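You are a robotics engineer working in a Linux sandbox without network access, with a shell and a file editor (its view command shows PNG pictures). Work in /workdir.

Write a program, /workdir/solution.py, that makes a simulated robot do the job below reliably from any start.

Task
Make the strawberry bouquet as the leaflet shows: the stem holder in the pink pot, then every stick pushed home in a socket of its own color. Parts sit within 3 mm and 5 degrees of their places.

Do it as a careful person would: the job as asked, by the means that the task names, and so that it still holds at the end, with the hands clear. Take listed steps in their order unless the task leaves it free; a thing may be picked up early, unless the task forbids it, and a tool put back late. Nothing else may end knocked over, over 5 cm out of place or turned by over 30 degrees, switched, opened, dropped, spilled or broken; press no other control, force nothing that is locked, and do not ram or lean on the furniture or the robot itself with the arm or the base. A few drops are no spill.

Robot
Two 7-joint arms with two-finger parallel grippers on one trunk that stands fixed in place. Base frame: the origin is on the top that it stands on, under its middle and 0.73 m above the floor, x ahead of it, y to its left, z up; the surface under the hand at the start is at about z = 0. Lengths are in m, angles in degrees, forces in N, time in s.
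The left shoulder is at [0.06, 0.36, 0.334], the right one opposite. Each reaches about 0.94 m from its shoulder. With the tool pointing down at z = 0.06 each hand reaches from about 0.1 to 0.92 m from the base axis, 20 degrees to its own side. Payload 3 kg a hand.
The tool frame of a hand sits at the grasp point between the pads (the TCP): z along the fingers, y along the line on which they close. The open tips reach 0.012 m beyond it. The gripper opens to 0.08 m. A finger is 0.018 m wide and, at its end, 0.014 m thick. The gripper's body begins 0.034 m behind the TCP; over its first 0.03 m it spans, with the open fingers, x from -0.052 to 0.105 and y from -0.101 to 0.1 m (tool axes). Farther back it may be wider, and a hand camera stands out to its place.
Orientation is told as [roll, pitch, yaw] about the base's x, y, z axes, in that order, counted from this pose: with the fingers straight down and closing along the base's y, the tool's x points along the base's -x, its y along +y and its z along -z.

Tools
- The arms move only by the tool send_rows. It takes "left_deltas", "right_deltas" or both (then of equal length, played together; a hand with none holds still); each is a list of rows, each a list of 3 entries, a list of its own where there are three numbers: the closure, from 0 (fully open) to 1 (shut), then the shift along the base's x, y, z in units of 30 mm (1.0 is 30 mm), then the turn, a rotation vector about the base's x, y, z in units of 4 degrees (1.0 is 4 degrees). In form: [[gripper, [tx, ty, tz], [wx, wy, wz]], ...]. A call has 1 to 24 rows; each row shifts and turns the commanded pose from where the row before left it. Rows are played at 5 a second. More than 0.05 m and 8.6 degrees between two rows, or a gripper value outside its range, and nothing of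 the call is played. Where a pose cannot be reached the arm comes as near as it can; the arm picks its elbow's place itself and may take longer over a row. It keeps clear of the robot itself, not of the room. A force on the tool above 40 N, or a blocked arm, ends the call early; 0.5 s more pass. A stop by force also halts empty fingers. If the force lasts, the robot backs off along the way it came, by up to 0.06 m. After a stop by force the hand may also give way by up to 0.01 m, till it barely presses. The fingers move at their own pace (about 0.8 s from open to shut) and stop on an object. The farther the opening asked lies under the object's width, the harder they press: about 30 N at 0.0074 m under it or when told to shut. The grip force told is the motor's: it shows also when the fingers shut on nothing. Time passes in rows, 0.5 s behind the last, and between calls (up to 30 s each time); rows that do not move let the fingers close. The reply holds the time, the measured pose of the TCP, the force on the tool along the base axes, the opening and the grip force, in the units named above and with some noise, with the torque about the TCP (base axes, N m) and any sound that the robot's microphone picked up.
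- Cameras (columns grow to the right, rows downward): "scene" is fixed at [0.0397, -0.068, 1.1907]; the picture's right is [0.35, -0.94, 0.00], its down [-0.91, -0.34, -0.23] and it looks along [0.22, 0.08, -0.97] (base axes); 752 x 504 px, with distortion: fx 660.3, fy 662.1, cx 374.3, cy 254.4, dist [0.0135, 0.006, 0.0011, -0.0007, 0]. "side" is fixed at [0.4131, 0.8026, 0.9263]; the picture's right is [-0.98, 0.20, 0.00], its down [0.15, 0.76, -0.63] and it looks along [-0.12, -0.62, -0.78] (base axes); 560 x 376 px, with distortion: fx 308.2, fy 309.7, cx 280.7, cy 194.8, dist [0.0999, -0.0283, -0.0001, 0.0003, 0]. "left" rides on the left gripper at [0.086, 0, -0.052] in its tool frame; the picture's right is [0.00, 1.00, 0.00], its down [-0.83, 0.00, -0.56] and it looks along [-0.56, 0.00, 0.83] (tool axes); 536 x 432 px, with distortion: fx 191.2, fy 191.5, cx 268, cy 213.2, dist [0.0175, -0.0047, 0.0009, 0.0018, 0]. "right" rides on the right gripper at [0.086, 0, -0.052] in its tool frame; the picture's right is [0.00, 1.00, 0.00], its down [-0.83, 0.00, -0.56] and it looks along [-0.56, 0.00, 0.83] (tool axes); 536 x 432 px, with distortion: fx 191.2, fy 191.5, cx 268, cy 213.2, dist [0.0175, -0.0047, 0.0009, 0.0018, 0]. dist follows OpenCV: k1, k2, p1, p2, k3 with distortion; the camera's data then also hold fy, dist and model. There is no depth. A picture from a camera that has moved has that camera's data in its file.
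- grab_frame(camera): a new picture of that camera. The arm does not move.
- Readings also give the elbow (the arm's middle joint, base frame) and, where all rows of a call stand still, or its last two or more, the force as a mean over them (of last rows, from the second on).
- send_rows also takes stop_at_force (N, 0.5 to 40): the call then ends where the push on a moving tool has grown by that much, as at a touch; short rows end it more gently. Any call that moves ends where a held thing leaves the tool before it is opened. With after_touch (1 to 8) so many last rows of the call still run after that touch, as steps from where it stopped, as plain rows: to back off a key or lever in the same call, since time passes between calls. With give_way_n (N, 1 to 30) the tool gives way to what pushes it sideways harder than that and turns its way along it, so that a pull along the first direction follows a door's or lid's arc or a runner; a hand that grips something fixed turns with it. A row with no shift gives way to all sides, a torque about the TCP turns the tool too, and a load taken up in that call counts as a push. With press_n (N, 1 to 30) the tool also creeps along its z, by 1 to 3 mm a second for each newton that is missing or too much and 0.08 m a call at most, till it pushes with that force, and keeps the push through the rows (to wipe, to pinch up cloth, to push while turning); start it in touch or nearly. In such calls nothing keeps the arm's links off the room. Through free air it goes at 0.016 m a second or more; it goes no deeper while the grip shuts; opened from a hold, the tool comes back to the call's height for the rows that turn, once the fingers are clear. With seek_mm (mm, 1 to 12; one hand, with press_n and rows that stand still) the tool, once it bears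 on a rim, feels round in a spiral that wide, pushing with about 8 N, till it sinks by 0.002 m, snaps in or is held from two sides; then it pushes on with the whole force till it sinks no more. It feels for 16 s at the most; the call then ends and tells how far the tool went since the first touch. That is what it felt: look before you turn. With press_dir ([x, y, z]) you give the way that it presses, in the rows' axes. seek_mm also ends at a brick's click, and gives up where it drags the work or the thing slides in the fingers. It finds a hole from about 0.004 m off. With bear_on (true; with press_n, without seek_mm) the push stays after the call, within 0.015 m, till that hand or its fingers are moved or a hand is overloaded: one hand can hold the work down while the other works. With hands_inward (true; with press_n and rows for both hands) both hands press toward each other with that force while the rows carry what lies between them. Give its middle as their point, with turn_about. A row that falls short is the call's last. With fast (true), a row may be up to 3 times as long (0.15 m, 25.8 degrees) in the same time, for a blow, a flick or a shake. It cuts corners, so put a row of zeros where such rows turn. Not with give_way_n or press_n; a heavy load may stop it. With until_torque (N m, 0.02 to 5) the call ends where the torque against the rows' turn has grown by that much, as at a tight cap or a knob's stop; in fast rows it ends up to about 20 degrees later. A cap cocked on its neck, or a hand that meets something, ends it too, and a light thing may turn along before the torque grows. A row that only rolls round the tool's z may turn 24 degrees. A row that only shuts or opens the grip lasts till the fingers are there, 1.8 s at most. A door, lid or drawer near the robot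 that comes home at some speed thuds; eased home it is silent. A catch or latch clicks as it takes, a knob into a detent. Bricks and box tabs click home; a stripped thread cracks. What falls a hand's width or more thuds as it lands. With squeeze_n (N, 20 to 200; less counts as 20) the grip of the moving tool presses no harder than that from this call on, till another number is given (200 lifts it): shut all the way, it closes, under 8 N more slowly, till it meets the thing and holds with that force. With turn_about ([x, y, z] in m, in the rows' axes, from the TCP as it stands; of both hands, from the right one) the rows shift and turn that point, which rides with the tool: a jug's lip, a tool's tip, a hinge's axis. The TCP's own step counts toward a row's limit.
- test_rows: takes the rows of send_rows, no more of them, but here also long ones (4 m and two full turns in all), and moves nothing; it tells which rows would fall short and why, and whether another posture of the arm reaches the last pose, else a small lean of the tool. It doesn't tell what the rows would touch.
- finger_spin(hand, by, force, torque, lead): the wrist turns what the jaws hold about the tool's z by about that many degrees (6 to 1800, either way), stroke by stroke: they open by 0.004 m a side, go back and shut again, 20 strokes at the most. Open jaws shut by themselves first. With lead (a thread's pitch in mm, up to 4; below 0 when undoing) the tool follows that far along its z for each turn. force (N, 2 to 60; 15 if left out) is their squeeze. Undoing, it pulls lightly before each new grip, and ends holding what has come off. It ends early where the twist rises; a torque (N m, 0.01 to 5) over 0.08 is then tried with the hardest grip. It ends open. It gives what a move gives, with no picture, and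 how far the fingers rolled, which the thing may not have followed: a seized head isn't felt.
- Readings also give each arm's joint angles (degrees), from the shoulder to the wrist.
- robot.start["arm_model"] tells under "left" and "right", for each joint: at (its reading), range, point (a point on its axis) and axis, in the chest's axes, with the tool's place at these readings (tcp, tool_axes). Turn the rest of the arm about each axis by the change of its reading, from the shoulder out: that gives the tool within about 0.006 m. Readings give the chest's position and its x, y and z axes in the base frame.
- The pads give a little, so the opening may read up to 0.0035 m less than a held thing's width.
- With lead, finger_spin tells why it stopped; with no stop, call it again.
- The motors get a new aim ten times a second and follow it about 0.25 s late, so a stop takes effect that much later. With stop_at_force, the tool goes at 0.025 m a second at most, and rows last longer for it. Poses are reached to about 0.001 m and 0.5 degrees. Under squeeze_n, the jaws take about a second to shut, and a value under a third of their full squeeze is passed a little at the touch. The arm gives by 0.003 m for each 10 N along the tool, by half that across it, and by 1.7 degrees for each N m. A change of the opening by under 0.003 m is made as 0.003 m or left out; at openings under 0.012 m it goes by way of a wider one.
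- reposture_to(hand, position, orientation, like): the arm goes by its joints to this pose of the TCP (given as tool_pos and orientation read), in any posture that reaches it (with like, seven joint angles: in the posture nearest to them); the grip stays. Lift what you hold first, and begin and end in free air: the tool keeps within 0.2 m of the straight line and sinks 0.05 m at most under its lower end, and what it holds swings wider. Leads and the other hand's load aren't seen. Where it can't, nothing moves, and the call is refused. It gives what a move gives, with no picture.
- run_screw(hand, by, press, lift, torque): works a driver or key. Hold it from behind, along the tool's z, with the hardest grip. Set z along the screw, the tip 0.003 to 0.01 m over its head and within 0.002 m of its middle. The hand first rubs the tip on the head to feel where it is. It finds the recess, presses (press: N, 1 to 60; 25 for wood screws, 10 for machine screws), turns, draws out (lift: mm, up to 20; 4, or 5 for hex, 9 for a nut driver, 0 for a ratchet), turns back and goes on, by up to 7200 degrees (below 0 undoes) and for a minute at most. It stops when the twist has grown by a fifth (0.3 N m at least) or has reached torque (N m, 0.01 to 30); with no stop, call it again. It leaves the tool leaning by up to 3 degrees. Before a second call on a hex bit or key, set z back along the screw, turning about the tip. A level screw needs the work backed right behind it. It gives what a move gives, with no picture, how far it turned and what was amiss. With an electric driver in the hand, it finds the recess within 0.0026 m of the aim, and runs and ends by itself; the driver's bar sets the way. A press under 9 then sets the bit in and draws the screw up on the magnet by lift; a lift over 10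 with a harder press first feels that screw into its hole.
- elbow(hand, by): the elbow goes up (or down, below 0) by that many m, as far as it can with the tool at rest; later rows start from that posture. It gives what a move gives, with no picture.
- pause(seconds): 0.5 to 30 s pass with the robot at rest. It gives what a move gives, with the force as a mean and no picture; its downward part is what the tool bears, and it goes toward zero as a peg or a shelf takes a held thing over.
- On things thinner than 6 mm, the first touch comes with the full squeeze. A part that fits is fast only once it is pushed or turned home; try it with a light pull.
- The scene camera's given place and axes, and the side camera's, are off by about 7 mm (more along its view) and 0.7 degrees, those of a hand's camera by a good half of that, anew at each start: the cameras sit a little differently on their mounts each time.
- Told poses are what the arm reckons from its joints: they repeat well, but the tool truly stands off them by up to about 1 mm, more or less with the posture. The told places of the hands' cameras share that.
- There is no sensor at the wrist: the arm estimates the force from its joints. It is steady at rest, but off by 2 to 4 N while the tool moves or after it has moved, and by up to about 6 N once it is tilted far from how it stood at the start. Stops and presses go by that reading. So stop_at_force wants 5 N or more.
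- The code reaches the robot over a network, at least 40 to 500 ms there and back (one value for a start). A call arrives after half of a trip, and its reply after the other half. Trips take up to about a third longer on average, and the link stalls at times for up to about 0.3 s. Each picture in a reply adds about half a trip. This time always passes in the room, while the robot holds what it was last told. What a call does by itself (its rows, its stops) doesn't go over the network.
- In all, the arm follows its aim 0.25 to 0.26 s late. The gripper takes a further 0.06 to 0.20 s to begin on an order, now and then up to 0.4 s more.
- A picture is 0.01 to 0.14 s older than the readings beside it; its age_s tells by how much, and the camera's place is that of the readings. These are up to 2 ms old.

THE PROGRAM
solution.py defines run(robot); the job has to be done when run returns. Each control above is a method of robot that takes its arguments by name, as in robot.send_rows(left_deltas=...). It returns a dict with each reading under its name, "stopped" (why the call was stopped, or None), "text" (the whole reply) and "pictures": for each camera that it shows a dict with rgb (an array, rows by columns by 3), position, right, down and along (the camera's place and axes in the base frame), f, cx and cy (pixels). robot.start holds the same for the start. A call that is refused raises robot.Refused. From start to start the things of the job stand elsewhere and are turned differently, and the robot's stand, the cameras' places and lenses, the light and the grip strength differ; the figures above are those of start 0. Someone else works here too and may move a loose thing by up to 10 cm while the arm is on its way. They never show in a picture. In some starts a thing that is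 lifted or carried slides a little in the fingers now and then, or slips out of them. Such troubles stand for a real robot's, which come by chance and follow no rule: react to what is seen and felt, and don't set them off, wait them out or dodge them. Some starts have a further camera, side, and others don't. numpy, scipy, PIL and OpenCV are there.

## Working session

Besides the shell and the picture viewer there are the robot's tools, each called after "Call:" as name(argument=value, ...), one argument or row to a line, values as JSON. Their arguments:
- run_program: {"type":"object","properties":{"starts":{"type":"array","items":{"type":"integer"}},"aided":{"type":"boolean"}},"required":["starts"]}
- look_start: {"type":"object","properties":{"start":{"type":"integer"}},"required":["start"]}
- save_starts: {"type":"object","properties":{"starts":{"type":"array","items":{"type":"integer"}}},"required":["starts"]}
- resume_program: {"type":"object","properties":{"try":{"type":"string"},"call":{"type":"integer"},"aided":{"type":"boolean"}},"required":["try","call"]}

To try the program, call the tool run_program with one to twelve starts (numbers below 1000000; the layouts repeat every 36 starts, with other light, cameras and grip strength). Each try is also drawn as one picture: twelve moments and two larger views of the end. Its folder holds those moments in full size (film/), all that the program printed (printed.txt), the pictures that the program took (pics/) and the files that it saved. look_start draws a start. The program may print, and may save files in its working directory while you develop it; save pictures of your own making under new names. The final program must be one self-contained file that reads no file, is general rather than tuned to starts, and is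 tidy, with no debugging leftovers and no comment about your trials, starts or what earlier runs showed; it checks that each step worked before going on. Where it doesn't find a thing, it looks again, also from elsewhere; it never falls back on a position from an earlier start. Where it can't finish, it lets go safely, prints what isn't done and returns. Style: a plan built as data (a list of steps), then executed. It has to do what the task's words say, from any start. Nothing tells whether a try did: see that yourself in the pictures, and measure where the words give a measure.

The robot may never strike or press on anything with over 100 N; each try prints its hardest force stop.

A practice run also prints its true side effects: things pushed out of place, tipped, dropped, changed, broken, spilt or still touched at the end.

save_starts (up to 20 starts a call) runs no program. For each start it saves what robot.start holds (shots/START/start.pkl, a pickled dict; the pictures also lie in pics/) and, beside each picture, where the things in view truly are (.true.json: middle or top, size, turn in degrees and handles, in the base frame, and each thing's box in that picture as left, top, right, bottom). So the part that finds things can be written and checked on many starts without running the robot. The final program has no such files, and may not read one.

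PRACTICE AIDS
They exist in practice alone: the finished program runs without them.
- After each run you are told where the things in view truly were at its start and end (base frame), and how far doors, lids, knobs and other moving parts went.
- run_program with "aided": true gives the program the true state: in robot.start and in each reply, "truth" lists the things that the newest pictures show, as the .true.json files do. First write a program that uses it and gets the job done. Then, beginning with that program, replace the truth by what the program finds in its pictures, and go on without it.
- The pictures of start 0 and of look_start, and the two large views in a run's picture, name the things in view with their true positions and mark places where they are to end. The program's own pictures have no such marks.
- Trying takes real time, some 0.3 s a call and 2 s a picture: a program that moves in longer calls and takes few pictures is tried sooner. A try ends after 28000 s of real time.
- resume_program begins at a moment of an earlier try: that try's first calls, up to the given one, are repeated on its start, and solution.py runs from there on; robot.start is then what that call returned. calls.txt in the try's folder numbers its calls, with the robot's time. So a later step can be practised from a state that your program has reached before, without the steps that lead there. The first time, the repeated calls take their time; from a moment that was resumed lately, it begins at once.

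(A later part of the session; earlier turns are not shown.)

Call:
run_program(
  starts=[146,149,152,153,154,167,169,172,145,147,148,150],
)

```text
start 146: the program ran to its end; ended at 1492 s after 721 calls; force stops 0; side effects: none; picture: runs/034_start146/film.png
truly, at the start (base frame, m): pink pot middle [0.286, -0.135, 0.038], turned -77.0 degrees; stem holder middle [0.443, 0.029, 0.028], turned -100.0 degrees; gold strawberry skewer middle [0.329, -0.39, 0.077], turned 121.0 degrees; white strawberry skewer middle [0.201, -0.353, 0.022], turned 20.0 degrees; white strawberry skewer middle [0.306, -0.259, 0.022], turned 144.0 degrees; white strawberry skewer middle [0.272, -0.451, 0.077], turned -60.0 degrees; white strawberry skewer middle [0.36, -0.279, 0.022], turned 134.0 degrees; pink strawberry skewer middle [0.468, 0.35, 0.012], turned -57.0 degrees; pink strawberry skewer middle [0.27, 0.169, 0.063], turned -98.0 degrees; pink strawberry skewer middle [0.244, 0.071, 0.056], turned 86.0 degrees; pink strawberry skewer middle [0.389, 0.083, 0.012], turned -3.0 degrees; pink strawberry skewer middle [0.408, 0.281, 0.026], turned -79.0 degrees; pink strawberry skewer middle [0.381, 0.166, 0.019], turned -175.0 degrees; pink strawberry skewer middle [0.27, -0.002, 0.019], turned 64.0 degrees; pink strawberry skewer middle [0.33, 0.05, 0.063], turned -115.0 degrees; chocolate heart pick middle [0.331, -0.448, 0.084], turned 92.0 degrees
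truly, at the end (base frame, m): pink pot middle [0.317, -0.103, 0.038], turned -78.0 degrees; stem holder middle [0.318, -0.104, 0.078], turned -135.0 degrees; gold strawberry skewer middle [0.318, -0.107, 0.15], turned -157.0 degrees; white strawberry skewer middle [0.276, -0.104, 0.124], turned -25.0 degrees; white strawberry skewer middle [0.359, -0.104, 0.124], turned 107.0 degrees; white strawberry skewer middle [0.318, -0.062, 0.124], turned 91.0 degrees; white strawberry skewer middle [0.318, -0.145, 0.124], turned -1.0 degrees; pink strawberry skewer middle [0.291, -0.039, 0.106], turned 56.0 degrees; pink strawberry skewer middle [0.253, -0.077, 0.106], turned 43.0 degrees; pink strawberry skewer middle [0.253, -0.131, 0.106], turned -9.0 degrees; pink strawberry skewer middle [0.383, -0.077, 0.106], turned 134.0 degrees; pink strawberry skewer middle [0.345, -0.169, 0.106], turned 61.0 degrees; pink strawberry skewer middle [0.382, -0.131, 0.106], turned 58.0 degrees; pink strawberry skewer middle [0.344, -0.039, 0.106], turned -57.0 degrees; pink strawberry skewer middle [0.291, -0.168, 0.106], turned -125.0 degrees; chocolate heart pick middle [0.36, -0.062, 0.129], turned 135.0 degrees
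Setback: the stick is not seen standing in its socket.
Another way is needed: the stick has slid in the fingers.
Another way is needed: the stick has slid in the fingers.
Another way is needed: the stick has slid in the fingers.
Another way is needed: the stick has slid in the fingers.
Another way is needed: the stick has slid in the fingers.
t 1492 cpu 130 calls 721 pics 173

start 149: the program ran to its end; ended at 1184 s after 650 calls; force stops 0; side effects: posy pink6 is still touched; picture: runs/034_start149/film.png
truly, at the start (base frame, m): pink pot middle [0.322, -0.152, 0.038], turned -4.0 degrees; stem holder middle [0.445, 0.068, 0.028], turned 1.0 degrees; gold strawberry skewer middle [0.329, -0.389, 0.077], turned 121.0 degrees; white strawberry skewer middle [0.261, -0.29, 0.044], turned -120.0 degrees; white strawberry skewer middle [0.227, -0.363, 0.022], turned -150.0 degrees; white strawberry skewer middle [0.27, -0.449, 0.077], turned -60.0 degrees; white strawberry skewer middle [0.329, -0.328, 0.077], turned 124.0 degrees; pink strawberry skewer middle [0.255, 0.238, 0.063], turned -112.0 degrees; pink strawberry skewer middle [0.259, 0.18, 0.063], turned -96.0 degrees; pink strawberry skewer middle [0.259, 0.119, 0.063], turned 149.0 degrees; pink strawberry skewer middle [0.26, 0.057, 0.063], turned -4.0 degrees; pink strawberry skewer middle [0.317, 0.239, 0.063], turned 133.0 degrees; pink strawberry skewer middle [0.543, 0.271, 0.023], turned 173.0 degrees; pink strawberry skewer middle [0.27, -0.034, 0.023], turned -112.0 degrees; pink strawberry skewer middle [0.481, 0.198, 0.026], turned 139.0 degrees; chocolate heart pick middle [0.333, -0.229, 0.006], turned -80.0 degrees
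truly, at the end (base frame, m): pink pot middle [0.36, -0.13, 0.038], turned -4.0 degrees; stem holder middle [0.359, -0.129, 0.078], turned -48.0 degrees; gold strawberry skewer middle [0.358, -0.129, 0.15], turned 92.0 degrees; white strawberry skewer middle [0.401, -0.131, 0.124], turned -157.0 degrees; white strawberry skewer middle [0.357, -0.171, 0.124], turned 143.0 degrees; white strawberry skewer middle [0.361, -0.088, 0.124], turned 52.0 degrees; white strawberry skewer middle [0.318, -0.127, 0.124], turned -179.0 degrees; pink strawberry skewer middle [0.335, -0.063, 0.106], turned -74.0 degrees; pink strawberry skewer middle [0.33, -0.193, 0.106], turned 161.0 degrees; pink strawberry skewer middle [0.425, -0.105, 0.106], turned -147.0 degrees; pink strawberry skewer middle [0.293, -0.153, 0.106], turned -65.0 degrees; pink strawberry skewer middle [0.423, -0.159, 0.106], turned 86.0 degrees; pink strawberry skewer middle [0.389, -0.066, 0.106], turned 171.0 degrees; pink strawberry skewer middle [0.59, 0.461, 0.485], turned -101.0 degrees; pink strawberry skewer middle [0.296, -0.1, 0.106], turned -55.0 degrees; chocolate heart pick middle [0.319, -0.086, 0.129], turned -139.0 degrees

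Another way is needed: the hands find no way to meet.
Another way is needed: the hands find no way to meet.
Another way is needed: the hands find no way to meet.
Another way is needed: the hands find no way to meet.
Another way is needed: the hands find no way to meet.
Another way is needed: the hands find no way to meet.
Another way is needed: the hands find no way to meet.
Another way is needed: the hands find no way to meet.
Another way is needed: the hands find no way to meet.
Another way is needed: the hands find no way to meet.
Not done: 1 of the sockets for a pink strawberry are empty.
t 1184 cpu 104 calls 649 pics 159

start 152: the program ran to its end; ended at 1289 s after 760 calls; force stops 0; side effects: none; picture: runs/034_start152/film.png
truly, at the start (base frame, m): pink pot middle [0.284, 0.084, 0.038], turned -84.0 degrees; stem holder middle [0.441, 0.218, 0.028], turned -91.0 degrees; gold strawberry skewer middle [0.508, 0.151, 0.02], turned 8.0 degrees; white strawberry skewer middle [0.12, -0.131, 0.022], turned -129.0 degrees; white strawberry skewer middle [0.27, -0.191, 0.077], turned 18.0 degrees; white strawberry skewer middle [0.272, -0.251, 0.077], turned -60.0 degrees; white strawberry skewer middle [0.241, -0.045, 0.022], turned -31.0 degrees; pink strawberry skewer middle [0.259, 0.462, 0.031], turned 135.0 degrees; pink strawberry skewer middle [0.272, 0.371, 0.063], turned -98.0 degrees; pink strawberry skewer middle [0.27, 0.311, 0.063], turned 148.0 degrees; pink strawberry skewer middle [0.27, 0.249, 0.063], turned -6.0 degrees; pink strawberry skewer middle [0.33, 0.431, 0.063], turned 131.0 degrees; pink strawberry skewer middle [0.33, 0.369, 0.063], turned -129.0 degrees; pink strawberry skewer middle [0.262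, 0.189, 0.023], turned -99.0 degrees; pink strawberry skewer middle [0.386, 0.248, 0.021], turned -21.0 degrees; chocolate heart pick middle [0.331, -0.248, 0.084], turned 92.0 degrees
truly, at the end (base frame, m): pink pot middle [0.316, 0.076, 0.038], turned -85.0 degrees; stem holder middle [0.317, 0.075, 0.078], turned 134.0 degrees; gold strawberry skewer middle [0.314, 0.075, 0.15], turned 92.0 degrees; white strawberry skewer middle [0.317, 0.117, 0.124], turned -142.0 degrees; white strawberry skewer middle [0.316, 0.034, 0.124], turned 161.0 degrees; white strawberry skewer middle [0.358, 0.075, 0.124], turned 125.0 degrees; white strawberry skewer middle [0.275, 0.076, 0.124], turned 133.0 degrees; pink strawberry skewer middle [0.382, 0.101, 0.106], turned 137.0 degrees; pink strawberry skewer middle [0.252, 0.103, 0.106], turned 13.0 degrees; pink strawberry skewer middle [0.344, 0.14, 0.106], turned -151.0 degrees; pink strawberry skewer middle [0.291, 0.141, 0.106], turned -153.0 degrees; pink strawberry skewer middle [0.252, 0.05, 0.106], turned -85.0 degrees; pink strawberry skewer middle [0.381, 0.049, 0.106], turned -119.0 degrees; pink strawberry skewer middle [0.343, 0.01, 0.106], turned 68.0 degrees; pink strawberry skewer middle [0.29, 0.011, 0.106], turned -150.0 degrees; chocolate heart pick middle [0.275, 0.034, 0.129], turned -45.0 degrees
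d was held up (refused: it found no way there; nothing moved).
Another way is needed: the right hand was held up (refused: it found no way there; nothing moved).
Another way is needed: the right hand was held up (refused: it found no way there; nothing moved).
Setback: a thing is not where it was seen.
Another way is needed: the stick has slid in the fingers.
Another way is needed: the stick has slid in the fingers.
Another way is needed: the right hand has no clear way.
Setback: the left hand was held up (the arm took another posture).
Another way is needed: the stick has slid in the fingers.
t 1289 cpu 144 calls 757 pics 186

start 153: the program ran to its end; ended at 1831 s after 1161 calls; force stops 0; side effects: none; picture: runs/034_start153/film.png
truly, at the start (base frame, m): pink pot middle [0.252, 0.106, 0.038], turned -153.0 degrees; stem holder middle [0.445, 0.188, 0.028], turned -101.0 degrees; gold strawberry skewer middle [0.33, 0.051, 0.015], turned -14.0 degrees; white strawberry skewer middle [0.184, -0.055, 0.022], turned -51.0 degrees; white strawberry skewer middle [0.188, -0.161, 0.022], turned 12.0 degrees; white strawberry skewer middle [0.408, -0.086, 0.027], turned 91.0 degrees; white strawberry skewer middle [0.33, -0.129, 0.077], turned 124.0 degrees; pink strawberry skewer middle [0.272, 0.431, 0.063], turned -114.0 degrees; pink strawberry skewer middle [0.272, 0.371, 0.063], turned -98.0 degrees; pink strawberry skewer middle [0.272, 0.309, 0.063], turned 148.0 degrees; pink strawberry skewer middle [0.272, 0.249, 0.063], turned -6.0 degrees; pink strawberry skewer middle [0.33, 0.476, 0.023], turned -91.0 degrees; pink strawberry skewer middle [0.383, 0.335, 0.023], turned 161.0 degrees; pink strawberry skewer middle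 [0.33, 0.311, 0.063], turned -84.0 degrees; pink strawberry skewer middle [0.332, 0.251, 0.063], turned -115.0 degrees; chocolate heart pick middle [0.331, -0.251, 0.084], turned 92.0 degrees
truly, at the end (base frame, m): pink pot middle [0.275, 0.066, 0.038], turned -153.0 degrees; stem holder middle [0.275, 0.067, 0.078], turned -121.0 degrees; gold strawberry skewer middle [0.272, 0.066, 0.15], turned -140.0 degrees; white strawberry skewer middle [0.315, 0.077, 0.124], turned 64.0 degrees; white strawberry skewer middle [0.265, 0.107, 0.124], turned 105.0 degrees; white strawberry skewer middle [0.285, 0.026, 0.124], turned 60.0 degrees; white strawberry skewer middle [0.235, 0.057, 0.124], turned -161.0 degrees; pink strawberry skewer middle [0.317, 0.01, 0.106], turned 135.0 degrees; pink strawberry skewer middle [0.265, -0.003, 0.106], turned 153.0 degrees; pink strawberry skewer middle [0.206, 0.077, 0.106], turned -156.0 degrees; pink strawberry skewer middle [0.344, 0.056, 0.106], turned -57.0 degrees; pink strawberry skewer middle [0.219, 0.025, 0.106], turned -23.0 degrees; pink strawberry skewer middle [0.383, 0.335, 0.023], turned 161.0 degrees; pink strawberry skewer middle [0.285, 0.136, 0.106], turned -81.0 degrees; pink strawberry skewer middle [0.331, 0.109, 0.106], turned -88.0 degrees; chocolate heart pick middle [0.245, 0.016, 0.129], turned -30.0 degrees
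 strawberry can be reached.
Setback: no socket for a pink strawberry can be reached.
Setback: no socket for a pink strawberry can be reached.
Setback: no socket for a pink strawberry can be reached.
Setback: no socket for a pink strawberry can be reached.
Setback: no socket for a pink strawberry can be reached.
Setback: no socket for a pink strawberry can be reached.
Setback: no socket for a pink strawberry can be reached.
Setback: no socket for a pink strawberry can be reached.
Setback: no socket for a pink strawberry can be reached.
Not done: 1 of the sockets for a pink strawberry are empty.
t 1831 cpu 207 calls 1161 pics 338

start 154: the program ran to its end; ended at 2432 s after 1474 calls; force stops 0; side effects: none; picture: runs/034_start154/film.png
truly, at the start (base frame, m): pink pot middle [0.269, -0.072, 0.038], turned 1.0 degrees; stem holder middle [0.449, 0.11, 0.028], turned -90.0 degrees; gold strawberry skewer middle [0.334, -0.287, 0.077], turned 118.0 degrees; white strawberry skewer middle [0.278, -0.221, 0.077], turned 167.0 degrees; white strawberry skewer middle [0.175, -0.259, 0.014], turned -23.0 degrees; white strawberry skewer middle [0.201, -0.18, 0.022], turned 161.0 degrees; white strawberry skewer middle [0.333, -0.162, 0.022], turned -65.0 degrees; pink strawberry skewer middle [0.27, 0.33, 0.063], turned -114.0 degrees; pink strawberry skewer middle [0.272, 0.271, 0.063], turned -98.0 degrees; pink strawberry skewer middle [0.272, 0.209, 0.063], turned 148.0 degrees; pink strawberry skewer middle [0.334, 0.068, 0.023], turned -137.0 degrees; pink strawberry skewer middle [0.332, 0.329, 0.063], turned 131.0 degrees; pink strawberry skewer middle [0.52, 0.369, 0.022], turned -85.0 degrees; pink strawberry skewer middle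 [0.226, 0.056, 0.023], turned 63.0 degrees; pink strawberry skewer middle [0.33, 0.15, 0.063], turned -115.0 degrees; chocolate heart pick middle [0.333, -0.344, 0.084], turned 89.0 degrees
truly, at the end (base frame, m): pink pot middle [0.284, -0.046, 0.038], turned 1.0 degrees; stem holder middle [0.284, -0.047, 0.078], turned -172.0 degrees; gold strawberry skewer middle [0.284, -0.044, 0.15], turned -29.0 degrees; white strawberry skewer middle [0.259, -0.08, 0.124], turned 119.0 degrees; white strawberry skewer middle [0.407, -0.457, 0.027], turned 95.0 degrees; white strawberry skewer middle [0.317, -0.072, 0.124], turned 160.0 degrees; white strawberry skewer middle [0.333, -0.162, 0.022], turned -65.0 degrees; pink strawberry skewer middle [0.319, -0.107, 0.106], turned -156.0 degrees; pink strawberry skewer middle [0.249, 0.014, 0.106], turned 139.0 degrees; pink strawberry skewer middle [0.216, -0.028, 0.106], turned -84.0 degrees; pink strawberry skewer middle [0.223, -0.081, 0.106], turned -132.0 degrees; pink strawberry skewer middle [0.301, 0.021, 0.106], turned -19.0 degrees; pink strawberry skewer middle [0.351, -0.065, 0.106], turned 34.0 degrees; pink strawberry skewer middle [0.344, -0.012, 0.106], turned -23.0 degrees; pink strawberry skewer middle [0.266, -0.114, 0.106], turned -165.0 degrees; chocolate heart pick middle [0.342, -0.039, 0.129], turned 97.0 degrees
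way is needed: the stick has turned in the fingers.
Setback: the left hand did not get hold.
Another way is needed: the stick has turned in the fingers.
Setback: the left hand did not get hold.
Setback: the left hand did not get hold.
Setback: the left hand did not get hold.
Setback: the left hand did not get hold.
Setback: the right hand has lost its load.
Another way is needed: the stick has slid in the fingers.
Another way is needed: the stick has slid in the fingers.
Another way is needed: the stick cannot be brought to a socket.
Not done: 2 of the sockets for a white strawberry are empty.
t 2432 cpu 280 calls 1474 pics 379

start 167: the program ran to its end; ended at 1284 s after 734 calls; force stops 0; side effects: none; picture: runs/034_start167/film.png
truly, at the start (base frame, m): pink pot middle [0.311, -0.148, 0.038], turned -179.0 degrees; stem holder middle [0.44, 0.002, 0.028], turned -91.0 degrees; gold strawberry skewer middle [0.329, -0.39, 0.077], turned 121.0 degrees; white strawberry skewer middle [0.27, -0.33, 0.077], turned 175.0 degrees; white strawberry skewer middle [0.27, -0.391, 0.077], turned 18.0 degrees; white strawberry skewer middle [0.272, -0.451, 0.077], turned -60.0 degrees; white strawberry skewer middle [0.32, -0.264, 0.022], turned -51.0 degrees; pink strawberry skewer middle [0.211, 0.411, 0.023], turned 90.0 degrees; pink strawberry skewer middle [0.272, 0.171, 0.063], turned -98.0 degrees; pink strawberry skewer middle [0.27, 0.112, 0.063], turned 142.0 degrees; pink strawberry skewer middle [0.246, 0.056, 0.053], turned 120.0 degrees; pink strawberry skewer middle [0.446, 0.255, 0.02], turned 27.0 degrees; pink strawberry skewer middle [0.398, 0.107, 0.023], turned -8.0 degrees; pink strawberry skewer middle [0.252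, -0.029, 0.026], turned 30.0 degrees; pink strawberry skewer middle [0.318, 0.041, 0.053], turned 148.0 degrees; chocolate heart pick middle [0.202, -0.277, 0.006], turned -168.0 degrees
truly, at the end (base frame, m): pink pot middle [0.349, -0.124, 0.038], turned 179.0 degrees; stem holder middle [0.35, -0.123, 0.078], turned -45.0 degrees; gold strawberry skewer middle [0.352, -0.125, 0.15], turned -97.0 degrees; white strawberry skewer middle [0.308, -0.122, 0.124], turned -88.0 degrees; white strawberry skewer middle [0.391, -0.123, 0.124], turned -12.0 degrees; white strawberry skewer middle [0.35, -0.164, 0.124], turned -51.0 degrees; white strawberry skewer middle [0.35, -0.081, 0.124], turned 71.0 degrees; pink strawberry skewer middle [0.377, -0.058, 0.106], turned 137.0 degrees; pink strawberry skewer middle [0.414, -0.149, 0.106], turned -146.0 degrees; pink strawberry skewer middle [0.285, -0.096, 0.106], turned -5.0 degrees; pink strawberry skewer middle [0.285, -0.149, 0.106], turned -96.0 degrees; pink strawberry skewer middle [0.323, -0.187, 0.106], turned 109.0 degrees; pink strawberry skewer middle [0.323, -0.058, 0.106], turned -156.0 degrees; pink strawberry skewer middle [0.376, -0.187, 0.106], turned -151.0 degrees; pink strawberry skewer middle [0.414, -0.096, 0.106], turned -27.0 degrees; chocolate heart pick middle [0.308, -0.081, 0.129], turned 45.0 degrees
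Setback: a thing is not where it was seen.
Another way is needed: the stick has slid in the fingers.
Another way is needed: the stick has slid in the fingers.
Another way is needed: the stick has slid in the fingers.
t 1284 cpu 111 calls 734 pics 172

start 169: the program ran to its end; ended at 1201 s after 690 calls; force stops 0; side effects: none; picture: runs/034_start169/film.png
truly, at the start (base frame, m): pink pot middle [0.304, -0.123, 0.038], turned -96.0 degrees; stem holder middle [0.448, -0.022, 0.028], turned -89.0 degrees; gold strawberry skewer middle [0.269, -0.224, 0.02], turned -85.0 degrees; white strawberry skewer middle [0.21, -0.268, 0.031], turned 73.0 degrees; white strawberry skewer middle [0.291, -0.256, 0.026], turned -86.0 degrees; white strawberry skewer middle [0.272, -0.451, 0.077], turned -60.0 degrees; white strawberry skewer middle [0.503, -0.094, 0.019], turned 4.0 degrees; pink strawberry skewer middle [0.262, 0.236, 0.063], turned -112.0 degrees; pink strawberry skewer middle [0.265, 0.178, 0.063], turned -96.0 degrees; pink strawberry skewer middle [0.259, -0.018, 0.023], turned -90.0 degrees; pink strawberry skewer middle [0.267, 0.055, 0.063], turned -4.0 degrees; pink strawberry skewer middle [0.322, 0.239, 0.063], turned 133.0 degrees; pink strawberry skewer middle [0.446, 0.146, 0.023], turned 144.0 degrees; pink strawberry skewer middle [0.325, 0.119, 0.063], turned -82.0 degrees; pink strawberry skewer middle [0.327, 0.058, 0.063], turned -113.0 degrees; chocolate heart pick middle [0.331, -0.448, 0.084], turned 92.0 degrees
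truly, at the end (base frame, m): pink pot middle [0.341, -0.101, 0.038], turned -96.0 degrees; stem holder middle [0.34, -0.102, 0.078], turned 45.0 degrees; gold strawberry skewer middle [0.34, -0.099, 0.15], turned 34.0 degrees; white strawberry skewer middle [0.381, -0.102, 0.124], turned -80.0 degrees; white strawberry skewer middle [0.34, -0.144, 0.124], turned 82.0 degrees; white strawberry skewer middle [0.34, -0.061, 0.124], turned 90.0 degrees; white strawberry skewer middle [0.298, -0.102, 0.124], turned 81.0 degrees; pink strawberry skewer middle [0.275, -0.075, 0.106], turned -45.0 degrees; pink strawberry skewer middle [0.313, -0.037, 0.106], turned -94.0 degrees; pink strawberry skewer middle [0.367, -0.038, 0.106], turned 120.0 degrees; pink strawberry skewer middle [0.405, -0.075, 0.106], turned -148.0 degrees; pink strawberry skewer middle [0.313, -0.167, 0.106], turned 19.0 degrees; pink strawberry skewer middle [0.404, -0.129, 0.106], turned 32.0 degrees; pink strawberry skewer middle [0.275, -0.129, 0.106], turned 54.0 degrees; pink strawberry skewer middle [0.367, -0.167, 0.106], turned 137.0 degrees; chocolate heart pick middle [0.298, -0.06, 0.129], turned -137.0 degrees
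Another way is needed: the stick has slid in the fingers.
Setback: the stick is not seen standing in its socket.
Another way is needed: the left hand was held up (refused: it found no way there; nothing moved).
t 1201 cpu 119 calls 689 pics 160

start 172: the program ran to its end; ended at 1920 s after 1017 calls; force stops 0; side effects: none; picture: runs/034_start172/film.png
truly, at the start (base frame, m): pink pot middle [0.272, -0.133, 0.038], turned -144.0 degrees; stem holder middle [0.443, -0.033, 0.028], turned 169.0 degrees; gold strawberry skewer middle [0.212, -0.383, 0.02], turned 172.0 degrees; white strawberry skewer middle [0.27, -0.33, 0.077], turned 175.0 degrees; white strawberry skewer middle [0.27, -0.391, 0.077], turned 18.0 degrees; white strawberry skewer middle [0.272, -0.451, 0.077], turned -60.0 degrees; white strawberry skewer middle [0.306, -0.246, 0.022], turned -64.0 degrees; pink strawberry skewer middle [0.144, 0.197, 0.026], turned 144.0 degrees; pink strawberry skewer middle [0.272, 0.172, 0.063], turned -100.0 degrees; pink strawberry skewer middle [0.301, 0.1, 0.059], turned -170.0 degrees; pink strawberry skewer middle [0.27, 0.049, 0.063], turned -6.0 degrees; pink strawberry skewer middle [0.523, 0.465, 0.012], turned -17.0 degrees; pink strawberry skewer middle [0.33, 0.169, 0.063], turned -129.0 degrees; pink strawberry skewer middle [0.332, 0.111, 0.063], turned -83.0 degrees; pink strawberry skewer middle [0.318, 0.002, 0.023], turned 91.0 degrees; chocolate heart pick middle [0.214, -0.271, 0.006], turned 152.0 degrees
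truly, at the end (base frame, m): pink pot middle [0.303, -0.101, 0.038], turned -144.0 degrees; stem holder middle [0.302, -0.101, 0.078], turned 44.0 degrees; gold strawberry skewer middle [0.3, -0.103, 0.15], turned 136.0 degrees; white strawberry skewer middle [0.302, -0.143, 0.124], turned 62.0 degrees; white strawberry skewer middle [0.343, -0.102, 0.124], turned -35.0 degrees; white strawberry skewer middle [0.303, -0.06, 0.124], turned 42.0 degrees; white strawberry skewer middle [0.261, -0.1, 0.124], turned 7.0 degrees; pink strawberry skewer middle [0.367, -0.129, 0.106], turned 101.0 degrees; pink strawberry skewer middle [0.238, -0.074, 0.106], turned 21.0 degrees; pink strawberry skewer middle [0.237, -0.127, 0.106], turned -150.0 degrees; pink strawberry skewer middle [0.33, -0.037, 0.106], turned 18.0 degrees; pink strawberry skewer middle [0.367, -0.075, 0.106], turned 167.0 degrees; pink strawberry skewer middle [0.276, -0.036, 0.106], turned -90.0 degrees; pink strawberry skewer middle [0.328, -0.166, 0.106], turned -159.0 degrees; pink strawberry skewer middle [0.274, -0.166, 0.106], turned -2.0 degrees; chocolate heart pick middle [0.26, -0.142, 0.129], turned -45.0 degrees
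 slid in the fingers.
Another way is needed: the right hand was held up (refused: it found no way there; nothing moved).
Another way is needed: the stick has slid in the fingers.
Another way is needed: the right hand was held up (refused: it found no way there; nothing moved).
Setback: the stick in the right hand cannot be made out.
Another way is needed: the stick has slid in the fingers.
Setback: the left hand was held up (the arm took another posture).
Setback: the left hand has lost its load.
Another way is needed: the right hand was held up (refused: it found no way there; nothing moved).
t 1920 cpu 199 calls 1010 pics 243

start 145: the program ran to its end; ended at 1137 s after 607 calls; force stops 0; side effects: none; picture: runs/034_start145/film.png
truly, at the start (base frame, m): pink pot middle [0.256, -0.033, 0.038], turned 61.0 degrees; stem holder middle [0.452, 0.095, 0.028], turned -87.0 degrees; gold strawberry skewer middle [0.329, -0.288, 0.077], turned 121.0 degrees; white strawberry skewer middle [0.329, -0.178, 0.026], turned 161.0 degrees; white strawberry skewer middle [0.2, -0.252, 0.022], turned 11.0 degrees; white strawberry skewer middle [0.272, -0.351, 0.077], turned -60.0 degrees; white strawberry skewer middle [0.226, -0.165, 0.022], turned -51.0 degrees; pink strawberry skewer middle [0.27, 0.33, 0.063], turned -114.0 degrees; pink strawberry skewer middle [0.272, 0.271, 0.063], turned -98.0 degrees; pink strawberry skewer middle [0.27, 0.211, 0.063], turned 148.0 degrees; pink strawberry skewer middle [0.236, 0.103, 0.021], turned 90.0 degrees; pink strawberry skewer middle [0.33, 0.331, 0.063], turned 131.0 degrees; pink strawberry skewer middle [0.489, 0.296, 0.023], turned -11.0 degrees; pink strawberry skewer middle [0.33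, 0.211, 0.063], turned -84.0 degrees; pink strawberry skewer middle [0.36, 0.1, 0.023], turned -54.0 degrees; chocolate heart pick middle [0.331, -0.348, 0.084], turned 92.0 degrees
truly, at the end (base frame, m): pink pot middle [0.256, -0.033, 0.038], turned 61.0 degrees; stem holder middle [0.255, -0.033, 0.078], turned 90.0 degrees; gold strawberry skewer middle [0.255, -0.03, 0.15], turned 1.0 degrees; white strawberry skewer middle [0.284, -0.063, 0.124], turned 160.0 degrees; white strawberry skewer middle [0.285, -0.004, 0.124], turned 156.0 degrees; white strawberry skewer middle [0.225, -0.062, 0.124], turned -1.0 degrees; white strawberry skewer middle [0.226, -0.004, 0.124], turned 151.0 degrees; pink strawberry skewer middle [0.282, 0.031, 0.106], turned -42.0 degrees; pink strawberry skewer middle [0.32, -0.007, 0.106], turned 58.0 degrees; pink strawberry skewer middle [0.229, 0.031, 0.106], turned 33.0 degrees; pink strawberry skewer middle [0.281, -0.098, 0.106], turned 43.0 degrees; pink strawberry skewer middle [0.191, -0.006, 0.106], turned -121.0 degrees; pink strawberry skewer middle [0.227, -0.098, 0.106], turned -34.0 degrees; pink strawberry skewer middle [0.191, -0.059, 0.106], turned 144.0 degrees; pink strawberry skewer middle [0.319, -0.061, 0.106], turned 39.0 degrees; chocolate heart pick middle [0.314, -0.034, 0.129], turned 90.0 degrees
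Another way is needed: the stick has slid in the fingers.
Another way is needed: the stick has slid in the fingers.
t 1136 cpu 111 calls 607 pics 144

start 147: the program ran to its end; ended at 974 s after 574 calls; force stops 0; side effects: none; picture: runs/034_start147/film.png
truly, at the start (base frame, m): pink pot middle [0.286, -0.021, 0.038], turned -16.0 degrees; stem holder middle [0.443, 0.134, 0.028], turned 91.0 degrees; gold strawberry skewer middle [0.32, -0.297, 0.077], turned 133.0 degrees; white strawberry skewer middle [0.197, -0.233, 0.022], turned 5.0 degrees; white strawberry skewer middle [0.263, -0.31, 0.077], turned 31.0 degrees; white strawberry skewer middle [0.278, -0.369, 0.077], turned -48.0 degrees; white strawberry skewer middle [0.319, -0.152, 0.022], turned -32.0 degrees; pink strawberry skewer middle [0.253, 0.333, 0.063], turned -115.0 degrees; pink strawberry skewer middle [0.255, 0.275, 0.063], turned -98.0 degrees; pink strawberry skewer middle [0.255, 0.213, 0.063], turned 147.0 degrees; pink strawberry skewer middle [0.273, 0.107, 0.023], turned 70.0 degrees; pink strawberry skewer middle [0.314, 0.334, 0.063], turned 130.0 degrees; pink strawberry skewer middle [0.372, 0.271, 0.023], turned 179.0 degrees; pink strawberry skewer middle [0.312, 0.215, 0.063], turned -85.0 degrees; pink strawberry skewer middle [0.312, 0.153, 0.063], turned -116.0 degrees; chocolate heart pick middle [0.334, -0.353, 0.084], turned 104.0 degrees
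truly, at the end (base frame, m): pink pot middle [0.286, -0.021, 0.038], turned -16.0 degrees; stem holder middle [0.285, -0.02, 0.078], turned 127.0 degrees; gold strawberry skewer middle [0.287, -0.023, 0.15], turned -164.0 degrees; white strawberry skewer middle [0.291, 0.021, 0.124], turned 124.0 degrees; white strawberry skewer middle [0.244, -0.014, 0.124], turned -168.0 degrees; white strawberry skewer middle [0.279, -0.061, 0.124], turned 65.0 degrees; white strawberry skewer middle [0.326, -0.026, 0.124], turned -161.0 degrees; pink strawberry skewer middle [0.353, -0.002, 0.106], turned -101.0 degrees; pink strawberry skewer middle [0.345, -0.056, 0.106], turned -3.0 degrees; pink strawberry skewer middle [0.303, -0.088, 0.106], turned 146.0 degrees; pink strawberry skewer middle [0.32, 0.04, 0.106], turned -11.0 degrees; pink strawberry skewer middle [0.225, 0.016, 0.106], turned -99.0 degrees; pink strawberry skewer middle [0.25, -0.08, 0.106], turned -75.0 degrees; pink strawberry skewer middle [0.267, 0.047, 0.106], turned 14.0 degrees; pink strawberry skewer middle [0.218, -0.038, 0.106], turned 165.0 degrees; chocolate heart pick middle [0.332, 0.016, 0.129], turned -52.0 degrees
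Another way is needed: the stick has slid in the fingers.
Another way is needed: the stick has slid in the fingers.
Setback: the left hand was held up (the arm took another posture).
t 974 cpu 103 calls 574 pics 143

start 148: the program did not end by itself; ended at 58 s after 38 calls; force stops 0; side effects: none; picture: runs/034_start148/film.png
truly, at the start (base frame, m): pink pot middle [0.334, -0.039, 0.038], turned -96.0 degrees; stem holder middle [0.449, 0.11, 0.028], turned -90.0 degrees; gold strawberry skewer middle [0.158, -0.108, 0.02], turned -107.0 degrees; white strawberry skewer middle [0.332, -0.118, 0.029], turned 12.0 degrees; white strawberry skewer middle [0.252, -0.285, 0.061], turned 120.0 degrees; white strawberry skewer middle [0.272, -0.351, 0.077], turned -60.0 degrees; white strawberry skewer middle [0.37, -0.156, 0.022], turned -75.0 degrees; pink strawberry skewer middle [0.261, 0.338, 0.063], turned -112.0 degrees; pink strawberry skewer middle [0.265, 0.28, 0.063], turned -96.0 degrees; pink strawberry skewer middle [0.267, 0.218, 0.063], turned 149.0 degrees; pink strawberry skewer middle [0.157, 0.018, 0.023], turned -83.0 degrees; pink strawberry skewer middle [0.353, 0.374, 0.023], turned -131.0 degrees; pink strawberry skewer middle [0.374, 0.242, 0.02], turned -6.0 degrees; pink strawberry skewer middle [0.325, 0.222, 0.063], turned -82.0 degrees; pink strawberry skewer middle [0.315, 0.109, 0.026], turned -96.0 degrees; chocolate heart pick middle [0.331, -0.348, 0.084], turned 92.0 degrees
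truly, at the end (base frame, m): pink pot middle [0.334, -0.039, 0.038], turned -96.0 degrees; stem holder middle [0.449, 0.11, 0.028], turned -90.0 degrees; gold strawberry skewer middle [0.158, -0.108, 0.02], turned -107.0 degrees; white strawberry skewer middle [0.332, -0.118, 0.029], turned 12.0 degrees; white strawberry skewer middle [0.252, -0.285, 0.061], turned 120.0 degrees; white strawberry skewer middle [0.272, -0.351, 0.077], turned -60.0 degrees; white strawberry skewer middle [0.37, -0.156, 0.022], turned -75.0 degrees; pink strawberry skewer middle [0.261, 0.338, 0.063], turned -112.0 degrees; pink strawberry skewer middle [0.265, 0.28, 0.063], turned -96.0 degrees; pink strawberry skewer middle [0.267, 0.218, 0.063], turned 149.0 degrees; pink strawberry skewer middle [0.157, 0.018, 0.023], turned -83.0 degrees; pink strawberry skewer middle [0.353, 0.374, 0.023], turned -131.0 degrees; pink strawberry skewer middle [0.374, 0.242, 0.02], turned -6.0 degrees; pink strawberry skewer middle [0.325, 0.222, 0.063], turned -82.0 degrees; pink strawberry skewer middle [0.315, 0.109, 0.026], turned -96.0 degrees; chocolate heart pick middle [0.331, -0.348, 0.084], turned 92.0 degrees

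start 150: the program ran to its end; ended at 1691 s after 981 calls; force stops 0; side effects: none; picture: runs/034_start150/film.png
truly, at the start (base frame, m): pink pot middle [0.324, -0.036, 0.038], turned -85.0 degrees; stem holder middle [0.449, 0.11, 0.028], turned -90.0 degrees; gold strawberry skewer middle [0.329, -0.29, 0.077], turned 121.0 degrees; white strawberry skewer middle [0.204, -0.164, 0.022], turned -25.0 degrees; white strawberry skewer middle [0.27, -0.291, 0.077], turned 18.0 degrees; white strawberry skewer middle [0.272, -0.351, 0.077], turned -60.0 degrees; white strawberry skewer middle [0.351, -0.178, 0.026], turned 159.0 degrees; pink strawberry skewer middle [0.272, 0.331, 0.063], turned -114.0 degrees; pink strawberry skewer middle [0.272, 0.271, 0.063], turned -98.0 degrees; pink strawberry skewer middle [0.272, 0.209, 0.063], turned 147.0 degrees; pink strawberry skewer middle [0.271, 0.149, 0.063], turned -6.0 degrees; pink strawberry skewer middle [0.332, 0.329, 0.063], turned 131.0 degrees; pink strawberry skewer middle [0.397, 0.219, 0.023], turned 9.0 degrees; pink strawberry skewer middle [0.355, 0.083, 0.019], turned 145.0 degrees; pink strawberry skewer middle [0.296, 0.061, 0.023], turned -47.0 degrees; chocolate heart pick middle [0.217, -0.21, 0.006], turned -3.0 degrees
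truly, at the end (base frame, m): pink pot middle [0.323, -0.036, 0.038], turned -85.0 degrees; stem holder middle [0.323, -0.037, 0.078], turned 119.0 degrees; gold strawberry skewer middle [0.321, -0.034, 0.15], turned 100.0 degrees; white strawberry skewer middle [0.283, -0.025, 0.124], turned 135.0 degrees; white strawberry skewer middle [0.363, -0.048, 0.124], turned -44.0 degrees; white strawberry skewer middle [0.311, -0.076, 0.124], turned -160.0 degrees; white strawberry skewer middle [0.335, 0.003, 0.124], turned -166.0 degrees; pink strawberry skewer middle [0.377, -0.08, 0.106], turned -130.0 degrees; pink strawberry skewer middle [0.269, 0.007, 0.106], turned 159.0 degrees; pink strawberry skewer middle [0.253, -0.044, 0.106], turned 21.0 degrees; pink strawberry skewer middle [0.279, -0.091, 0.106], turned -44.0 degrees; pink strawberry skewer middle [0.393, -0.03, 0.106], turned 99.0 degrees; pink strawberry skewer middle [0.316, 0.033, 0.106], turned 162.0 degrees; pink strawberry skewer middle [0.331, -0.106, 0.106], turned -161.0 degrees; pink strawberry skewer middle [0.367, 0.018, 0.106], turned -45.0 degrees; chocolate heart pick middle [0.295, 0.015, 0.129], turned 27.0 degrees
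e right hand did not get hold.
Another way is needed: the stick has turned in the fingers.
Another way is needed: the stick has turned in the fingers.
Setback: the right hand did not get hold.
Setback: the right hand did not get hold.
Setback: the right hand did not get hold.
Setback: the right hand did not get hold.
Another way is needed: the stick has turned in the fingers.
Another way is needed: the stick has turned in the fingers.
Another way is needed: the stick has turned in the fingers.
Another way is needed: the stick has turned in the fingers.
Setback: the left hand has lost its load.
t 1691 cpu 174 calls 981 pics 241
```

```bash
cd /workdir && ls runs/034_start148 && tail -5 runs/034_start148/calls.txt | cut -c1-250; echo; tail -20 runs/034_start148/printed.txt | cut -c1-250; echo; tail -12 runs/034_start148/log.txt | cut -c1-250
```

```text
calls.txt
film
film.png
pics
printed.txt
solution.py
34 51.0 s reposture_to
35 53.2 s reposture_to
36 53.6 s grab_frame
37 56.0 s reposture_to
38 58.2 s reposture_to

tail: cannot open 'runs/034_start148/log.txt' for reading: No such file or directory
```

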